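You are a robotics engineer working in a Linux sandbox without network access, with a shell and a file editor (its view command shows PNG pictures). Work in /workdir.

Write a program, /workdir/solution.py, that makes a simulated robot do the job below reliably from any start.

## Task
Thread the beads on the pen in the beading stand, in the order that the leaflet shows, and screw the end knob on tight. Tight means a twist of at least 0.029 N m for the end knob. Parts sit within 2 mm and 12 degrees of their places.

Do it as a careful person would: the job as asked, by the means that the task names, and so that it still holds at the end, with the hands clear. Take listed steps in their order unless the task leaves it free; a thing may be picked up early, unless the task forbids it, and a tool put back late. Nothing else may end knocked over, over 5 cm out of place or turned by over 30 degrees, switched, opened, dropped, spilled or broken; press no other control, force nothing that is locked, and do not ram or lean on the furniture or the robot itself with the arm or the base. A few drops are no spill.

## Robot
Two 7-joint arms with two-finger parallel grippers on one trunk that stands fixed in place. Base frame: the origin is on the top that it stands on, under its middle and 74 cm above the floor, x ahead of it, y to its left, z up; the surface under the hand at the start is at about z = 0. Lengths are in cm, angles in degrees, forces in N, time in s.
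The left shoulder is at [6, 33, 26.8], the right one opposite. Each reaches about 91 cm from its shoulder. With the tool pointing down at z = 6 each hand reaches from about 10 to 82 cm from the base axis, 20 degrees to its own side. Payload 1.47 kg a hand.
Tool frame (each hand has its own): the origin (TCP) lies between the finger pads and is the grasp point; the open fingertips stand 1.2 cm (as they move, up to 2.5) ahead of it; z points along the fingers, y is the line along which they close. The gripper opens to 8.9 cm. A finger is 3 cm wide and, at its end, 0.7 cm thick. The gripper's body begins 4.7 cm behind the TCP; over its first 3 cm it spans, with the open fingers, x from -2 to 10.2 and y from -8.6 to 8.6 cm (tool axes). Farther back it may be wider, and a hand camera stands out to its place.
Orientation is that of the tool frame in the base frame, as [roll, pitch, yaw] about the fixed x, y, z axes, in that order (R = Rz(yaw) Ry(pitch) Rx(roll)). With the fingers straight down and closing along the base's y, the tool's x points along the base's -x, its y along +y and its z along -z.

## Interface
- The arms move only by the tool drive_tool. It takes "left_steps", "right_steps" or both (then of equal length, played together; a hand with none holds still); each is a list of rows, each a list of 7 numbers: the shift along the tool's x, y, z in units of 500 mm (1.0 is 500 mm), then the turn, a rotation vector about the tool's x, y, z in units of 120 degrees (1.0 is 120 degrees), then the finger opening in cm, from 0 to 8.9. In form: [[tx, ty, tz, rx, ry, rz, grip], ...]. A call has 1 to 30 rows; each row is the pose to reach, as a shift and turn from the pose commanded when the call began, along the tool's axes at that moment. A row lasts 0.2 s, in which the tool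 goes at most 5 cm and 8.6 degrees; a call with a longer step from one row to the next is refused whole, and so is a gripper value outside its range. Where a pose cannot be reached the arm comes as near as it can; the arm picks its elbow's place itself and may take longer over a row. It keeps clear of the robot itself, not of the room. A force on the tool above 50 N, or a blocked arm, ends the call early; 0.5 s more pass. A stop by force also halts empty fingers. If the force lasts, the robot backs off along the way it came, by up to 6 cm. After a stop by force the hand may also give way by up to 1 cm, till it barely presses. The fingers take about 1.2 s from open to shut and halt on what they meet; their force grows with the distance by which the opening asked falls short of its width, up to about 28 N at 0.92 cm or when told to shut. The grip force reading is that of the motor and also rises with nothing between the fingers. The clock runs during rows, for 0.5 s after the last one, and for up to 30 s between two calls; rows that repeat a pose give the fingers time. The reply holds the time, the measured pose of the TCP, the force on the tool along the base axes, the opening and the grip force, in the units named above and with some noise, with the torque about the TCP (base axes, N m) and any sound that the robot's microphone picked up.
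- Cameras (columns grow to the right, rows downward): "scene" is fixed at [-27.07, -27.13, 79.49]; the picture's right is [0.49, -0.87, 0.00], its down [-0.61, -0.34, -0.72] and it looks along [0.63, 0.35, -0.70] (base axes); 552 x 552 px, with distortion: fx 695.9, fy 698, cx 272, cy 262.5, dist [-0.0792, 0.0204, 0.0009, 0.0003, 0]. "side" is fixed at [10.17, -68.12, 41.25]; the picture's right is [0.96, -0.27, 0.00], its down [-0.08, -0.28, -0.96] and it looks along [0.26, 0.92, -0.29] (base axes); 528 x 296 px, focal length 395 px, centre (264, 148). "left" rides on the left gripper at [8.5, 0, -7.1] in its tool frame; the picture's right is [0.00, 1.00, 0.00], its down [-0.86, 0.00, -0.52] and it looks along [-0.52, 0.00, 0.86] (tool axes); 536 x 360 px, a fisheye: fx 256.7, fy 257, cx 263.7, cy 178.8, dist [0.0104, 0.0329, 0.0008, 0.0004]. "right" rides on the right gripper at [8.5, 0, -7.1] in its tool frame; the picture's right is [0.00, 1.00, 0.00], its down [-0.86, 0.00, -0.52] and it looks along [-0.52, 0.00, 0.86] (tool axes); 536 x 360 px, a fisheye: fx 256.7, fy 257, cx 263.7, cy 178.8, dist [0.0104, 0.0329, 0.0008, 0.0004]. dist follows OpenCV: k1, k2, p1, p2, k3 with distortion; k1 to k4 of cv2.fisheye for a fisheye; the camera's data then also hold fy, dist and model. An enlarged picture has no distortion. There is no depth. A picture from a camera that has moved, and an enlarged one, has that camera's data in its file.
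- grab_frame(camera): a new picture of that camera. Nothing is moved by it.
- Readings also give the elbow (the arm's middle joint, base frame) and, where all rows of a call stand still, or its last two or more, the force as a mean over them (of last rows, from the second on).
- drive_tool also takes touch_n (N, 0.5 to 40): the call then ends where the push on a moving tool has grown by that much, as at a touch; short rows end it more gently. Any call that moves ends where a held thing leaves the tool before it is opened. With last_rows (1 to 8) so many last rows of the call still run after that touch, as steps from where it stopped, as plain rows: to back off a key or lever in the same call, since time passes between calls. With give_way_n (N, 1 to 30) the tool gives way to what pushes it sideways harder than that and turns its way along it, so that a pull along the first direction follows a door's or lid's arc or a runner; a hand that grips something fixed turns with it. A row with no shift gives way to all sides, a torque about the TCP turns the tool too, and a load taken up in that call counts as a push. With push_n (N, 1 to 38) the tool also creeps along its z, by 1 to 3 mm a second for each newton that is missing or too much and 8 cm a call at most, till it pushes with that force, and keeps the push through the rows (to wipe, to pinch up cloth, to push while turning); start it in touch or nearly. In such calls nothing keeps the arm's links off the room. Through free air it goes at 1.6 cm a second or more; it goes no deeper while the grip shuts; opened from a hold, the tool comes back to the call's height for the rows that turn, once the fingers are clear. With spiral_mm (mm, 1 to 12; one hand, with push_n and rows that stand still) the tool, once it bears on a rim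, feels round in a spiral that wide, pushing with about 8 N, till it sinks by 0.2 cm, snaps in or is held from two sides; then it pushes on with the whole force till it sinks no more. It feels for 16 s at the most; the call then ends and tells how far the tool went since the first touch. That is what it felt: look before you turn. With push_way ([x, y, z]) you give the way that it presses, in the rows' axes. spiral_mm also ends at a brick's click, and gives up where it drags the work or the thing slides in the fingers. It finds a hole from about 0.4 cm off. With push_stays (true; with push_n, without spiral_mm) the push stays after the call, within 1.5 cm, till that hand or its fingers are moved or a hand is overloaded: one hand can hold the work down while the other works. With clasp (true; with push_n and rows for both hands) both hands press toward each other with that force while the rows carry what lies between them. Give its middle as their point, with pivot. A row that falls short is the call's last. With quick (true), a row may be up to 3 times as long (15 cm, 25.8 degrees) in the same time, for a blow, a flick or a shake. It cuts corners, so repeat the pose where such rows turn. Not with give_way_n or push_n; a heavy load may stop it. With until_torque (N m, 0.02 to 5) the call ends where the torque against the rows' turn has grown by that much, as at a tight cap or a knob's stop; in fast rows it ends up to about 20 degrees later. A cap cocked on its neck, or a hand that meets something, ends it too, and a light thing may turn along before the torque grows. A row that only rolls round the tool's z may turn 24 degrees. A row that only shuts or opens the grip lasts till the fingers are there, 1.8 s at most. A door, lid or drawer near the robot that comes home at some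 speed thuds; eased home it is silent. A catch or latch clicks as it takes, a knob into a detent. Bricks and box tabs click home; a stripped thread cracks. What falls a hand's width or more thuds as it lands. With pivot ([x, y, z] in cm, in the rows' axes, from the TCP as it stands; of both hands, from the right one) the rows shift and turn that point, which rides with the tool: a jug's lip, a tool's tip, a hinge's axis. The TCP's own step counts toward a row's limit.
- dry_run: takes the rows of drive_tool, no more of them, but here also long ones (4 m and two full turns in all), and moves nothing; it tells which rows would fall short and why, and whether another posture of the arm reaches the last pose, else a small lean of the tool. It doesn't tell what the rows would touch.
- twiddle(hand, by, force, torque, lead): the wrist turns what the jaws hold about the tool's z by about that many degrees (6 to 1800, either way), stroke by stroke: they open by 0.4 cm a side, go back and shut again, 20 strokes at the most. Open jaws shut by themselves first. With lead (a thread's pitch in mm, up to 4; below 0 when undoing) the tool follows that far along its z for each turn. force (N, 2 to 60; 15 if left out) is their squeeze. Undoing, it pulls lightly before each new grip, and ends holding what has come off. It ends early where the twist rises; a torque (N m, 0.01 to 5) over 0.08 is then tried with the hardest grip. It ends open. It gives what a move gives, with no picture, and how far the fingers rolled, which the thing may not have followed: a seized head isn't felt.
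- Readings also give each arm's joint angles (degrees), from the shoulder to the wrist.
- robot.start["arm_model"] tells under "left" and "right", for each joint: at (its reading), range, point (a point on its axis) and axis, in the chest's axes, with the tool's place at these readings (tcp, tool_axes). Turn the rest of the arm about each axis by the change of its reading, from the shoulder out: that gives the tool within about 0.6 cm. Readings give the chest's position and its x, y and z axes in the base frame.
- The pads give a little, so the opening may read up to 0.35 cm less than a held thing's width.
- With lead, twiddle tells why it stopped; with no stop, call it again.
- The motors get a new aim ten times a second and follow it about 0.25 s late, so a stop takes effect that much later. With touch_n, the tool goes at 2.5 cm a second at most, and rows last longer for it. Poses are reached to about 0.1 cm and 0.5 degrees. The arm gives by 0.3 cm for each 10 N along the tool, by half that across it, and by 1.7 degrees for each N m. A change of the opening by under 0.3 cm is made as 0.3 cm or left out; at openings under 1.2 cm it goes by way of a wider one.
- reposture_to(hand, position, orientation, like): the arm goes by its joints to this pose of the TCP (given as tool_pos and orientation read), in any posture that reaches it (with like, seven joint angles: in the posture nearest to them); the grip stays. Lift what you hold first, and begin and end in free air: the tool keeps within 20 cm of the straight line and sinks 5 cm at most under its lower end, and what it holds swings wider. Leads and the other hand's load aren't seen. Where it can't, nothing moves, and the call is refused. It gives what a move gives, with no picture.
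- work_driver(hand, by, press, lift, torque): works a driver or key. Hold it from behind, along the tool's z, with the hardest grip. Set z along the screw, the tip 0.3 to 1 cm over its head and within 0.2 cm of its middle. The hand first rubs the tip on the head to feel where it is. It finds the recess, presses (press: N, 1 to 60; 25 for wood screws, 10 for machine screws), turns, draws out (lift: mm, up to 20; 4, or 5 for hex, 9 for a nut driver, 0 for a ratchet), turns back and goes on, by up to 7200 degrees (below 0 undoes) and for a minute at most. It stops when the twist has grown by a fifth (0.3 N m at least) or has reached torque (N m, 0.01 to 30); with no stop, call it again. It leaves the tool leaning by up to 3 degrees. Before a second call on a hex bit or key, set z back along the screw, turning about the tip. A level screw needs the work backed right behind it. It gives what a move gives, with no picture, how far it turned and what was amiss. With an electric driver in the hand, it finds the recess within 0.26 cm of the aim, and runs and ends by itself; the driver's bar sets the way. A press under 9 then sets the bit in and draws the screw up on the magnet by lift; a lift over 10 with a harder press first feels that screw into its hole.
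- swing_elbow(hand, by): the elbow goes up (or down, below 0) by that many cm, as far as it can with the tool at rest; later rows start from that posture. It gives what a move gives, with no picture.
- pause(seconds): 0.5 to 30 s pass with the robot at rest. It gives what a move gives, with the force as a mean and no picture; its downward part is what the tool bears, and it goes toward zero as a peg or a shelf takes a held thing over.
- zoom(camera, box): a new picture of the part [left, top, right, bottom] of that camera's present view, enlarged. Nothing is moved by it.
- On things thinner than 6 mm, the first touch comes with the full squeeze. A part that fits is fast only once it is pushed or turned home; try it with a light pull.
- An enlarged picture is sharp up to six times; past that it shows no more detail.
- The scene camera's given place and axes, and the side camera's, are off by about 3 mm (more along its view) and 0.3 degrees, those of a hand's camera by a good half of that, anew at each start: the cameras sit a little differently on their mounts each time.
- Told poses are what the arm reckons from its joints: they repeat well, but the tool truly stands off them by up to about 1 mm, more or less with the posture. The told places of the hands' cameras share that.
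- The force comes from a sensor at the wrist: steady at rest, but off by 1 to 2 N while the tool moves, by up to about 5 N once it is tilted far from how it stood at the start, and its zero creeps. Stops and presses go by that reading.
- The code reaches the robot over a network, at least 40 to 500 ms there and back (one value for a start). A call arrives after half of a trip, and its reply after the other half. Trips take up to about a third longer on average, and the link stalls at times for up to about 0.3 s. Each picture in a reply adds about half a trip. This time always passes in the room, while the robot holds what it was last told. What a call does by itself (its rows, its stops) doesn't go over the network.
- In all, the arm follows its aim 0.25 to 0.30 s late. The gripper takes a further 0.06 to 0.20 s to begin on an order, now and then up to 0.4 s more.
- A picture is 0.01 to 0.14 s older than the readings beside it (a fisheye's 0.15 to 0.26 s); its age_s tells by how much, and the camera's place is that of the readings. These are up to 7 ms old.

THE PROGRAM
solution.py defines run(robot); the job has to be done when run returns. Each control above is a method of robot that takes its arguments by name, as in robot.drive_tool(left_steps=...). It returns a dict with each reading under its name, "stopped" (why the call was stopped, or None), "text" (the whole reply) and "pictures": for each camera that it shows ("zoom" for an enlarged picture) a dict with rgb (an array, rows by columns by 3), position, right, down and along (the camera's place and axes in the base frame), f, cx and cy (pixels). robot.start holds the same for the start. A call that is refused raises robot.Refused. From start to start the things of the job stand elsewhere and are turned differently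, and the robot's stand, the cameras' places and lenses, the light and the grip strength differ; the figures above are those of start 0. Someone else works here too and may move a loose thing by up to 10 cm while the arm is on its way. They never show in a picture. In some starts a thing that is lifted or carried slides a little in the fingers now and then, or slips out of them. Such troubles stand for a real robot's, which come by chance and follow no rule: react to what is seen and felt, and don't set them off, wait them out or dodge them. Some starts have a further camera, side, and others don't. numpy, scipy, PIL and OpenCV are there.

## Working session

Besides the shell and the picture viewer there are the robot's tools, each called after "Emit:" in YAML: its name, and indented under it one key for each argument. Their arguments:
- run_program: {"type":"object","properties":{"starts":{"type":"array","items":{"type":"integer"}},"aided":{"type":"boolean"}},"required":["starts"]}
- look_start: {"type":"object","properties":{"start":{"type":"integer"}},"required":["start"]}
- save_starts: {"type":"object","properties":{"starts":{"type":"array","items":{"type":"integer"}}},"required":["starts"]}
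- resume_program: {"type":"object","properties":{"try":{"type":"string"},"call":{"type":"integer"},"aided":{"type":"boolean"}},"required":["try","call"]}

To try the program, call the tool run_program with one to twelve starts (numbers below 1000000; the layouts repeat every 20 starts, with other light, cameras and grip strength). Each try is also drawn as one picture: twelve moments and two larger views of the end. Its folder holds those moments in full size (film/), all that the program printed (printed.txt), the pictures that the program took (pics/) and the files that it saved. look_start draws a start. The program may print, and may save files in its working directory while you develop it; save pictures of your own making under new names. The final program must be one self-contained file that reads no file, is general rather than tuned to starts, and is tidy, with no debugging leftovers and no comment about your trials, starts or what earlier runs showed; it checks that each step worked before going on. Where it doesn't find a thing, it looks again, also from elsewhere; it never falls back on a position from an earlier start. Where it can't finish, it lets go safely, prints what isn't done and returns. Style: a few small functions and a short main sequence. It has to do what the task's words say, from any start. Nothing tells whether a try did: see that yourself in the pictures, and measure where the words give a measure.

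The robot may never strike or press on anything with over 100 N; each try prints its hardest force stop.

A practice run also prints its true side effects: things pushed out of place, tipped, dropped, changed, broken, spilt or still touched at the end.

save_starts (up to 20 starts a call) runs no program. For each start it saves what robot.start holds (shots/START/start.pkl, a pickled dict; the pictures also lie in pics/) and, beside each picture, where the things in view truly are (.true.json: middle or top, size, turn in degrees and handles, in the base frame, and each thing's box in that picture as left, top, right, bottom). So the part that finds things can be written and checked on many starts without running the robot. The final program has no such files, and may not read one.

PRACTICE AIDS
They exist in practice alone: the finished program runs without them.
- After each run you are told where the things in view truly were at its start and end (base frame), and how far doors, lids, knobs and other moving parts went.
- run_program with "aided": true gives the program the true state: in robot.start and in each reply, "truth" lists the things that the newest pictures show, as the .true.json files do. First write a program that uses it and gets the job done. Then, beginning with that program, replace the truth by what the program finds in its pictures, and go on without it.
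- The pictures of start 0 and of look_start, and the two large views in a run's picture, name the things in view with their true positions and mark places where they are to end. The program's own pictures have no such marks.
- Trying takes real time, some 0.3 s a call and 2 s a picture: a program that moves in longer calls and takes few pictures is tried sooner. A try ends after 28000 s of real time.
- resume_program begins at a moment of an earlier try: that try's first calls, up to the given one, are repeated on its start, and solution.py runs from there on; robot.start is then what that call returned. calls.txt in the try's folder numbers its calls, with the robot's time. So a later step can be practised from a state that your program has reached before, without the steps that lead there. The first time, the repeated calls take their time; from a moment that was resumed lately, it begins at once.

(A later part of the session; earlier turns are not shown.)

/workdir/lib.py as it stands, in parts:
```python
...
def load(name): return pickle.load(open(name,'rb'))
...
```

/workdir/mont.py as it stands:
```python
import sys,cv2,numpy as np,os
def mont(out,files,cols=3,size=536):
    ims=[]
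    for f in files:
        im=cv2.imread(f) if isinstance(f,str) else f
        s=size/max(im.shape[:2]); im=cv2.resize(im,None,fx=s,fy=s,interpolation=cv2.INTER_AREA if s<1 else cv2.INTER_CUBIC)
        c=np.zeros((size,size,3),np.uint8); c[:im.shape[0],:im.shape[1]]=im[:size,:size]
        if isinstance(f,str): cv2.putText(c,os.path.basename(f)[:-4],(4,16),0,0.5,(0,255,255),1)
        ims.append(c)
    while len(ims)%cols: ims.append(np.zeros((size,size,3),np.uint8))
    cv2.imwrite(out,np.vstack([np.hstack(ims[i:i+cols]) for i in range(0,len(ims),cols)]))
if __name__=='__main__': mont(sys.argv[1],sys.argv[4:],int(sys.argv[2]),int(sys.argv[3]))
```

View /workdir/start0/pics/000_scene.png

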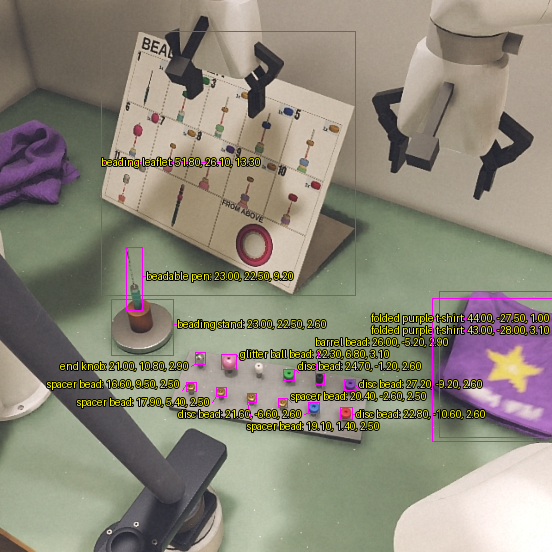

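```bash
cd /workdir && d=runs/016_start21/z; python mont.py v/a.png 4 450 $d/001*.png $d/002*.png $d/003*.png $d/004*.png $d/005*.png $d/006*.png $d/007*.png $d/008*.png $d/010*.png $d/011*.png $d/013*.png $d/014*.png; head -60 runs/016_start21/log.txt | cut -c1-220; cat solution.py
```

```text
left go [34.88 17.75 42.  ] -> [34.87 17.74 42.  ] [-180.0, 0.1, 180.0] F [0.5, 0.1, -0.1] T [-0.01, 0.08, -0.02] op 8.88 0.0 t 1.1  
right go [ 43.35 -33.02  42.  ] -> [ 43.38 -32.98  41.98] [-180.0, 0.0, -180.0] F [0.1, 0.4, -0.1] T [-0.06, 0.01, 0.0] op 8.88 0.1 t 2.3  
left home -> [24.01  7.96 39.95] [179.8, 0.2, -170.2] F [0.1, 0.0, 0.0] T [0.01, 0.01, 0.0] op 8.88 0.0 t 5.8  
[60.9, -30.7, -4.3, 116.9, -2.4, 93.9, -113.1]
left go [24.  8. 40.] -> [24.    7.97 40.02] [-179.8, 20.1, -170.0] F [-0.6, 0.3, -0.3] T [-0.05, -0.11, -0.02] op 8.88 0.2 t 7.6  
left go [32.  5. 40.] -> [32.03  5.02 40.02] [179.9, 0.2, -89.9] F [0.0, 0.1, 0.2] T [-0.01, 0.0, 0.0] op 8.88 0.2 t 11.5  
left go [32.  5. 40.] -> [32.01  5.01 39.96] [-180.0, 0.0, -0.1] F [0.3, 0.0, 0.1] T [0.0, 0.04, 0.0] op 8.88 0.0 t 14.8  
ORDER [('disc', [15.8, -1.3, 2.6]), ('spac', [14.4, 12.0, 2.5]), ('disc', [10.3, -4.3, 2.6]), ('spac', [13.4, 8.0, 2.5]), ('glit', [17.8, 6.9, 3.1]), ('spac', [12.3, 3.9, 2.5]), ('disc', [13.8, -9.5, 2.6]), ('spac', [11.
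left go [16.72  1.81 28.  ] -> [16.71  1.82 27.99] [-179.7, 0.1, -45.2] F [0.0, 0.3, 0.2] T [-0.05, 0.01, 0.01] op 8.88 0.0 t 17.3  
left go [16.72  1.81 28.  ] -> [16.71  1.82 27.99] [-179.8, 0.1, -45.0] F [0.2, 0.1, 0.2] T [-0.01, 0.03, 0.0] op 3.25 0.1 t 20.0  
left go [15.8 -1.3 24. ] -> [15.75 -1.34 23.95] [179.9, 0.3, -90.1] F [0.0, 0.0, 0.2] T [0.0, 0.0, 0.01] op 3.25 0.1 t 22.6  
left go [18.8 -1.3 10. ] -> [18.77 -1.34  9.94] [179.9, 0.2, -89.9] F [-0.1, -0.1, -0.3] T [0.03, -0.02, 0.0] op 3.25 0.1 t 24.6  
left go [12.8 -1.3 10. ] -> [12.85 -1.27  9.98] [-179.8, 0.0, -89.9] F [0.0, 0.1, 0.0] T [-0.02, 0.0, 0.0] op 3.25 0.0 t 26.2  
left go [15.8 -1.3  8. ] -> [15.81 -1.31  7.96] [179.9, 0.1, -89.9] F [0.1, 0.1, 0.0] T [-0.02, 0.01, 0.01] op 3.25 0.2 t 27.7  
left go [15.8 -1.3  4. ] -> [15.75 -1.33  3.96] [-180.0, 0.1, -89.9] F [0.2, -0.3, 0.0] T [0.03, 0.03, 0.01] op 3.25 0.0 t 28.7  
left go [15.79 -1.3   4.  ] -> [15.73 -1.3   3.96] [-180.0, 0.1, -89.9] F [0.2, -0.2, 0.1] T [0.03, 0.02, 0.0] op 1.48 28.0 t 30.1  
INHAND 0 grip [ 0.   -0.07  1.36] 0 1.48  
left go [15.8 -1.3  6. ] -> [15.86 -1.3   5.99] [-179.9, 0.0, -90.0] F [0.1, 0.2, 0.1] T [-0.03, 0.02, 0.01] op 1.48 28.0 t 31.9  
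INHAND 0 6 [-0.    0.06  1.39] 0 1.48  
left go [15.8 -1.3 24. ] -> [15.82 -1.23 23.99] [180.0, 0.1, -90.0] F [0.2, -0.2, 0.0] T [0.02, 0.02, 0.0] op 1.48 27.3 t 33.7  
INHAND 0 24 [-0.03  0.02  1.39] 0 1.48  
left go [18.  22.5 24. ] -> [17.95 22.52 23.92] [180.0, 0.0, -90.0] F [0.4, -0.3, 0.1] T [0.03, 0.06, 0.0] op 1.48 27.7 t 36.3  
INHAND 0 pen0 [ 0.02 -0.05  1.32] 0 1.48  
INHAND 0 pen [ 0.02 -0.05  1.32] 0 1.48  
left go [21.  22.5 23.5] -> [21.02 22.46 23.6 ] [180.0, 0.0, -89.9] F [-0.1, 0.2, 0.4] T [-0.03, -0.01, 0.0] op 1.48 27.9 t 37.7  
left go [15.  22.5 23.5] -> [15.   22.54 23.43] [-179.9, 0.1, -89.9] F [0.3, -0.3, -0.1] T [0.04, 0.05, 0.0] op 1.48 27.3 t 39.4  
left go [18.  22.5 21.5] -> [17.99 22.53 21.54] [180.0, 0.0, -89.9] F [-0.2, 0.2, 0.4] T [-0.05, -0.04, 0.01] op 1.48 28.1 t 40.9  
INHAND 0 over [ 0.03 -0.01  1.44] 0 1.48  
left go [17.99 22.53 19.34] -> [18.   22.52 19.36] [180.0, 0.1, -89.9] F [0.1, 0.2, 0.0] T [-0.03, 0.01, 0.0] op 1.48 28.3 t 42.8  
left go [17.99 22.53 13.2 ] -> [18.   22.55 13.21] [180.0, 0.1, -89.9] F [0.0, -0.2, 0.1] T [0.03, 0.01, 0.0] op 1.48 27.8 t 47.8  
INHAND 0 on [-0.05 -0.    1.41] 0 1.48  
left go [17.99 22.53 13.2 ] -> [18.   22.55 13.22] [180.0, 0.1, -89.9] F [0.1, -0.1, 0.1] T [0.02, 0.01, 0.01] op 3.15 0.0 t 49.6  
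left go [17.99 22.53 24.  ] -> [18.   22.53 24.05] [-179.9, 0.0, -90.0] F [0.2, -0.1, 0.0] T [0.01, 0.04, 0.0] op 3.15 0.1 t 51.0  
left go [14.4 12.  24. ] -> [14.37 11.98 24.02] [-179.9, 0.3, -89.9] F [-0.1, 0.1, 0.0] T [-0.02, -0.02, 0.01] op 3.15 0.1 t 53.5  
left go [17.4 12.  10. ] -> [17.37 12.08  9.98] [179.9, 0.3, -90.0] F [0.2, 0.0, 0.1] T [0.0, 0.03, 0.02] op 3.15 0.1 t 55.5  
left go [11.4 12.  10. ] -> [11.44 12.02 10.03] [-179.7, 0.0, -89.9] F [0.1, 0.0, 0.0] T [0.01, 0.01, 0.01] op 3.15 0.0 t 57.2  
left go [14.4 12.   8. ] -> [14.44 11.99  8.03] [179.8, 0.2, -90.0] F [0.1, -0.1, 0.0] T [0.0, -0.01, 0.0] op 3.15 0.1 t 58.6  
left go [14.4 12.   4. ] -> [14.42 12.04  4.  ] [179.9, 0.2, -89.9] F [0.2, -0.1, -0.1] T [0.02, 0.03, 0.0] op 3.15 0.2 t 59.8  
left go [14.4 12.   4. ] -> [14.42 12.03  4.01] [-180.0, 0.1, -90.0] F [-0.1, 0.1, 0.2] T [-0.02, -0.02, 0.0] op 1.15 27.9 t 61.5  
INHAND 1 grip [0.03 0.02 1.51] 0 1.15  
left go [14.4 12.   6. ] -> [14.38 12.02  6.04] [-180.0, 0.1, -90.0] F [-0.1, 0.0, 0.3] T [0.0, -0.02, 0.01] op 1.15 27.6 t 63.1  
INHAND 1 6 [ 0.02 -0.02  1.54] 0 1.15  
left go [14.4 12.  24. ] -> [14.39 12.03 24.05] [-180.0, 0.1, -89.9] F [0.2, 0.0, 0.3] T [0.0, 0.03, 0.0] op 1.15 27.9 t 64.9  
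INHAND 1 24 [-0.07 -0.01  1.55] 0 1.15  
left go [18.  22.5 24. ] -> [18.   22.47 24.02] [-180.0, 0.0, -89.9] F [-0.4, -0.1, 0.0] T [0.01, -0.05, 0.01] op 1.15 28.2 t 66.9  
INHAND 1 pen0 [-0.03 -0.    1.52] 0 1.15  
INHAND 1 pen [-0.03 -0.    1.62] 0 1.15  
left go [21.  22.5 23.5] -> [21.01 22.46 23.52] [-180.0, 0.1, -90.0] F [-0.2, 0.1, 0.0] T [-0.03, -0.02, 0.0] op 1.15 27.5 t 68.3  
left go [15.  22.5 23.5] -> [15.   22.47 23.47] [-180.0, 0.1, -89.9] F [-0.1, -0.1, 0.1] T [0.01, -0.01, 0.01] op 1.15 27.5 t 70.0  
left go [18.  22.5 21.5] -> [18.04 22.51 21.51] [-180.0, 0.1, -89.9] F [-0.1, -0.1, 0.2] T [0.0, -0.03, 0.01] op 1.15 28.0 t 71.4  
INHAND 1 over [-0.09  0.04  1.51] 0 1.15  
left go [18.04 22.41 19.26] -> [18.09 22.39 19.24] [-180.0, 0.1, -89.9] F [-0.2, 0.2, 0.1] T [-0.02, -0.03, 0.0] op 1.15 28.3 t 73.2  
left go [18.04 22.41 19.41] -> [18.07 22.41 19.42] [-180.0, 0.1, -90.0] F [-0.1, 0.1, 0.0] T [-0.02, -0.02, 0.0] op 1.15 27.9 t 74.2  
left go [18.04 22.41 13.2 ] -> [18.08 22.4  13.2 ] [-180.0, 0.1, -89.9] F [0.0, 0.1, 0.0] T [-0.01, 0.0, 0.01] op 1.15 28.4 t 79.2  
INHAND 1 on [ 0.   -0.02  1.6 ] 0 1.15  
left go [18.04 22.41 13.2 ] -> [18.07 22.4  13.21] [-180.0, 0.1, -90.0] F [-0.1, 0.1, 0.2] T [-0.02, -0.01, 0.01] op 3.15 0.0 t 81.0  
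left go [18.05 22.41 24.  ] -> [18.03 22.4  24.03] [-179.9, 0.0, -89.9] F [-0.1, 0.1, -0.1] T [-0.02, -0.02, 0.0] op 3.15 0.1 t 82.4  
left go [10.3 -4.3 24. ] -> [10.21 -4.34 24.04] [-180.0, 0.2, -90.0] F [-0.2, -0.3, 0.0] T [0.04, -0.04, 0.01] op 3.15 0.0 t 85.8  
left go [13.3 -4.3 10. ] -> [13.33 -4.3  10.06] [179.9, 0.2, -90.0] F [0.0, -0.2, 0.2] T [0.01, -0.01, 0.02] op 3.15 0.0 t 87.8  
left go [ 7.3 -4.3 10. ] -> [ 7.31 -4.29 10.01] [-179.9, 0.1, -89.9] F [-0.3, -0.1, -0.1] T [0.01, -0.04, 0.01] op 3.15 0.0 t 89.5  
import sys; sys.path.insert(0,'/workdir')
from lib import *
from collect import H,find,SIDE
def euler(R): return [float(x) for x in Rot.from_matrix(R).as_euler('xyz',degrees=True)]
def run(robot):
    try: run1(robot)
    except Exception:
        import traceback; log('EXC',traceback.format_exc())
def run1(robot):
    L=H(robot,'left'); R=H(robot,'right')
    T=robot.start['truth']
    pen=np.array(find(T,'beadable pen')[0]['centre'])
    B=np.array([t['centre'] for t in T if t['name'].endswith('bead') or 'knob' in t['name']])
    c=B.mean(0); far=B[np.argsort(-np.linalg.norm(B-c,axis=1))[:4]]
    def post(A,q):
        p,Rm,pts=fk(robot.start['arm_model'][A.h],q)
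        try:
            A.last=robot.reposture_to(hand=A.h,position=[float(x) for x in p],orientation=euler(Rm),like=[float(x) for x in q])
        except robot.Refused as e: log('REFUSED',e)
        A.sync(); A.say('post'); log(A.last[A.h+'_joint angles'],A.last[A.h+'_elbow'])
        A.yaw=np.degrees(np.arctan2(A.R[1,0],A.R[0,0]))
    for A in (L,R): A.go([*A.cp[:2],42])
    PARK=[90,-15,-105,80,-15,100,0]
    PARK=[30,-50,-40,104,-32,114,-13]
    post(L,PARK); post(R,PARK)
    for A in (R,L):
        post(A,[45,-25,0,70,0,95,0][:3]+[100,0,105,0]) if 0 else None
        m=1 if A is R else -1
        p=[28,-10*m,40]; az=np.degrees(np.arctan2(p[1]-A.sh[1],p[0]-A.sh[0]))
        A.last=robot.reposture_to(hand=A.h,position=p,orientation=euler(down(0)),like=[m*az,-30,0,110,0,90,m*az]); A.sync(); A.yaw=0; A.say('home'); log(A.last[A.h+'_joint angles'])
        A.go(grip=3.2)
        pts=[(18,27.5,13),(17,28,13),(15,25,13),(15,30,13),(14,22,13)] if A is R else [(19.1,-25.2,4),(16,-25,4),(14,-28,4),(12,-22,4)]
        for nm,P,z in [('pt',np.array(p),p[2]) for p in pts]:
            az=np.degrees(np.arctan2(P[1]-A.sh[1],P[0]-A.sh[0])); s=''; why=set()
            for y in range(-240,241,15):
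                if abs(y-az)>165: s+=' '; continue
                Pp=A.path([[28,-10*m,26,0,0],[P[0],P[1],24,y,0],[P[0],P[1],(z+24)/2,y,0],[P[0],P[1],z,y,0],[P[0],P[1],z+2,y,0],[P[0],P[1],z+5,y,0],[P[0],P[1],24,y,0]],60,60)
                t=robot.dry_run(**{A.h+'_steps':[A.row(q,3.2) for q in Pp]})['text']
                s+='#' if 'every row' in t else '.'
                if 'every row' not in t: why.add(t[:170])
            log(A.h[0],nm.ljust(4),str(P[:2]).ljust(14),f'|{s[:16]}|{s[16:]}|',round(np.linalg.norm(P[:2]-A.sh)))
            if why: log('      ',sorted(why)[0].replace('\n',' '))
        post(A,PARK)
```

View /workdir/v/a.png

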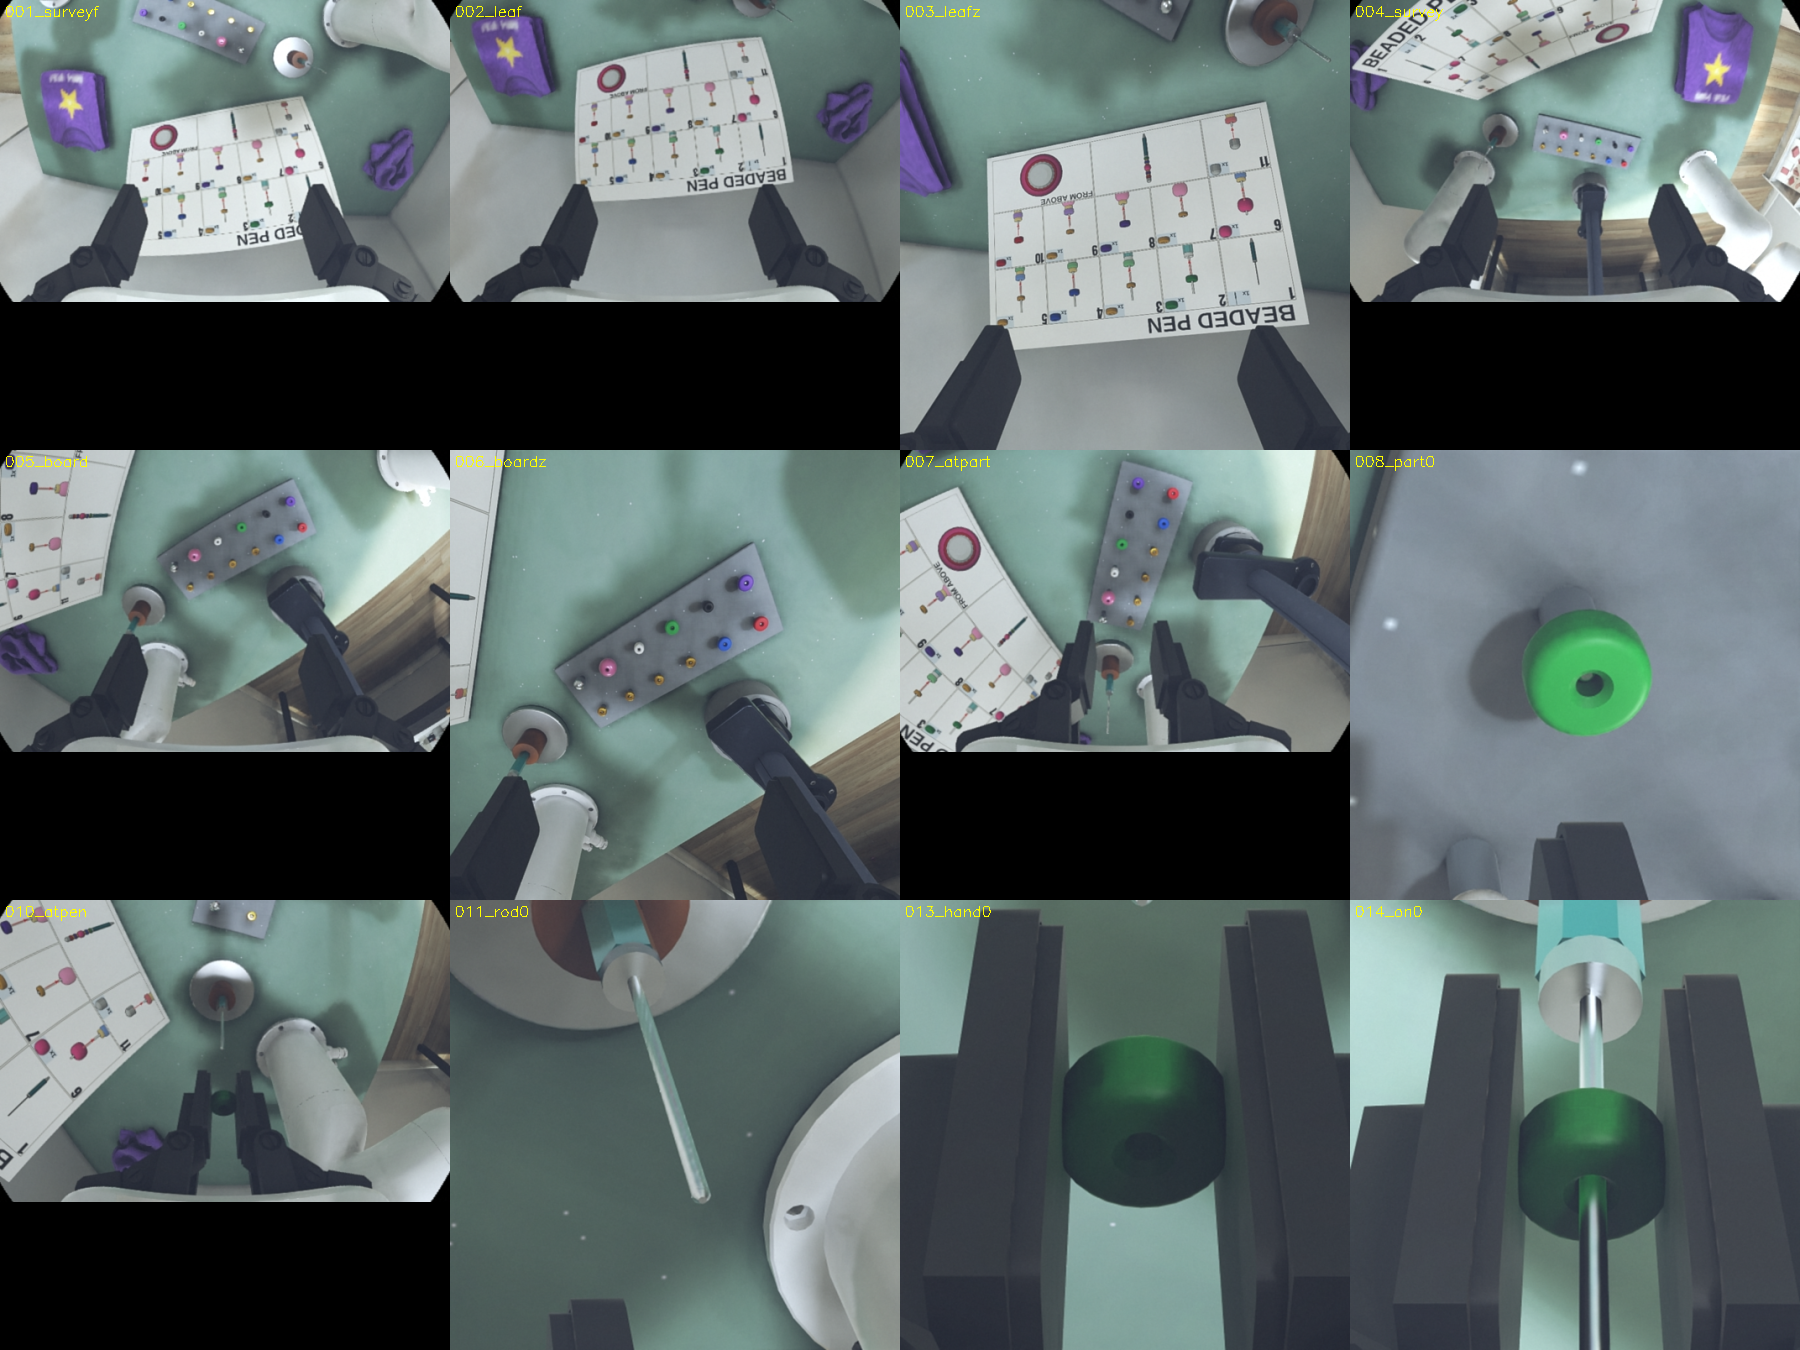

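```bash
cd /workdir && ls runs/008_start0 runs/007_start0; tail -42 runs/008_start0/log.txt | cut -c1-250; tail -5 runs/008_start0/calls.txt | cut -c1-300; python -c "
from lib import *
s=load('shots/0/start.pkl'); print(s['arm_model']['left']['range']); print({k:(v if k!='rgb' else v.shape) for k,v in s['pictures']['left'].items()})
c=load('runs/016_start21/z/008_part0.pkl'); print({k:(v if k!='rgb' else v.shape) for k,v in c.items() if k!='truth'})"
```

```text
runs/007_start0:
calls.txt
film
film.png
log.txt
pics
printed.txt
solution.py
z

runs/008_start0:
calls.txt
film
film.png
log.txt
pics
printed.txt
solution.py
right go [23.   22.45 18.85] -> [23.   22.5  18.84] [-179.9, 0.0, -54.8] F [0.4, 0.3, 4.1] T [0.1, 0.07, 0.05] op 1.26 27.7 t 460.7  
ANG 115 [0.1, 0.07, 0.05] [0.1, 0.09, 0.04] [0.4, 0.3, 4.4] [] [('beadable ', -105.0), ('end knob', 14.0), ('beading s', -90.0)]
right go [23.   22.45 18.85] -> [22.98 22.49 18.84] [-179.8, 0.0, -59.8] F [0.5, 1.5, 3.9] T [0.1, 0.08, 0.07] op 1.26 27.3 t 463.2  
ANG 120 [0.1, 0.08, 0.07] [0.13, 0.12, 0.06] [0.1, 1.2, 3.6] [] [('beadable ', -106.0), ('end knob', 9.0), ('beading s', -90.0)]
TRUE [('beadable ', -105.0, [23.0, 22.5, 9.2]), ('end knob', 9.0, [23.0, 22.4, 16.9]), ('beading s', -90.0, [23.0, 22.5, 2.6])]
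right go [23.   22.45 18.85] -> [23.01 22.5  18.84] [-179.8, -0.1, -64.9] F [0.0, 0.8, 4.0] T [0.12, 0.08, 0.05] op 1.26 27.7 t 465.8  
ANG 125 [0.12, 0.08, 0.05] [0.1, 0.05, 0.04] [-0.2, 0.7, 4.1] [] [('beadable ', -107.0), ('end knob', 5.0), ('beading s', -90.0)]
right go [23.   22.45 18.85] -> [22.99 22.47 18.84] [-179.7, -0.1, -69.8] F [0.9, 1.4, 3.9] T [0.11, 0.06, 0.06] op 1.26 28.5 t 468.3  
ANG 130 [0.11, 0.06, 0.06] [0.08, 0.06, 0.06] [0.9, 1.4, 4.1] [] [('beadable ', -108.0), ('end knob', 0.0), ('beading s', -91.0)]
right go [23.   22.45 18.85] -> [23.01 22.49 18.84] [-179.7, -0.1, -75.1] F [0.8, 1.0, 3.6] T [0.08, 0.11, 0.06] op 1.26 28.2 t 470.7  
ANG 135 [0.08, 0.11, 0.06] [0.07, 0.11, 0.06] [0.8, 0.9, 4.0] [] [('beadable ', -109.0), ('end knob', -5.0), ('beading s', -91.0)]
TRUE [('beadable ', -108.0, [23.0, 22.4, 9.2]), ('end knob', -5.0, [23.0, 22.4, 16.9]), ('beading s', -91.0, [23.0, 22.5, 2.6])]
right go [23.   22.45 18.85] -> [23.03 22.46 18.85] [-179.7, 0.0, -80.1] F [0.9, 1.3, 3.6] T [0.02, 0.15, 0.07] op 1.26 27.7 t 473.3  
ANG 140 [0.02, 0.15, 0.07] [0.02, 0.1, 0.05] [0.5, 1.2, 4.2] [] [('beadable ', -111.0), ('end knob', -10.0), ('beading s', -91.0)]
right go [23.   22.45 18.85] -> [23.07 22.41 18.85] [-179.7, 0.0, -84.9] F [1.7, 0.8, 3.9] T [0.1, 0.04, 0.07] op 1.26 27.7 t 475.8  
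ANG 145 [0.1, 0.04, 0.07] [0.08, 0.09, 0.06] [2.2, 0.6, 3.9] [] [('beadable ', -113.0), ('end knob', -14.0), ('beading s', -93.0)]
right go [23.   22.45 18.85] -> [23.07 22.36 18.85] [-179.7, 0.0, -90.1] F [2.0, -1.0, 3.8] T [0.07, 0.1, 0.08] op 1.26 28.0 t 478.2  
ANG 150 [0.07, 0.1, 0.08] [0.08, 0.04, 0.07] [1.7, -1.1, 3.9] [] [('beadable ', -115.0), ('end knob', -19.0), ('beading s', -94.0)]
TRUE [('beadable ', -114.0, [23.1, 22.3, 9.2]), ('end knob', -19.0, [23.1, 22.3, 16.9]), ('beading s', -94.0, [23.1, 22.3, 2.6])]
time: 479.8
left_tool_pos: [35.08, 44.93, 40.02]
left_orientation: [180.0, 0.1, -180.0]
left_force: [0.2, 0.2, 0.1]
left_mean force: [0.12, 0.28, 0.22]
left_wrist_torque: [-0.02, 0.01, 0.0]
left_opening: 8.88
left_grasp_force: 0.1
left_joint angles: [53.4, -50.4, -40.3, 113.4, -31.3, 106.5, -164.9]
left_elbow: [-3.19, 51.1, 48.6]
right_tool_pos: [23.06, 22.36, 18.85]
right_orientation: [-179.7, 0.0, -90.1]
right_force: [1.7, -1.1, 3.9]
right_mean force: [1.71, -0.97, 4.23]
right_wrist_torque: [0.08, 0.04, 0.07]
right_opening: 1.26
right_grasp_force: 27.7
right_joint angles: [69.0, 22.8, 4.8, 93.6, -2.4, 63.6, 164.6]
right_elbow: [11.41, -17.72, 51.8]
chest position: [-0.01, 0.0, 26.8]
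chest axes: [[1.0, 0.0, 0.0], [0.0, 1.0, 0.0], [0.0, 0.0, 1.0]]
right go [23.01 22.44 18.85] -> [22.99 22.4  18.75] [-179.7, 0.0, -90.2] F [0.7, -0.4, 1.6] T [0.06, 0.11, 0.0] op 3.15 0.1 t 481.2  
right go [23.   22.45 24.  ] -> [22.98 22.44 23.89] [-179.7, 0.0, -90.1] F [0.5, -0.7, 1.4] T [0.11, 0.07, -0.01] op 3.15 0.0 t 482.4  
255 478.2 s drive_tool
256 479.8 s pause
257 479.9 s grab_frame
258 481.2 s drive_tool
259 482.4 s drive_tool
[[-175.0, 175.0], [-116.0, 118.0], [-175.0, 175.0], [-3.0, 181.0], [-175.0, 175.0], [-95.0, 178.0], [-175.0, 175.0]]
{'position': array([33.91, 18.4 , 37.73]), 'right': array([-0.,  1.,  0.]), 'down': array([0.86, 0.  , 0.52]), 'along': array([ 0.52,  0.  , -0.86]), 'f': 256.7, 'cx': 263.7, 'cy': 178.8, 'fy': 257.0, 'dist': array([0.01, 0.03, 0.  , 0.  ]), 'model': 'fisheye', 'age_s': 0.219, 'rgb': (360, 536, 3)}
{'position': array([18.85, -9.83, 17.02]), 'right': array([-1., -0., -0.]), 'down': array([-0.  ,  0.86,  0.52]), 'along': array([-0.  ,  0.52, -0.86]), 'f': 1641.6, 'cx': -28.0, 'cy': 286.5, 'age_s': 0.182, 'rgb': (536, 536, 3), 'P': array([15.8, -1.3,  2.6]), 'p': array([18.77, -1.34,  9.94]), 'R': array([[ 0., -1., -0.],
       [-1., -0.,  0.],
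       [-0.,  0., -1.]]), 'op': 3.25, 'hand': 'left'}
```

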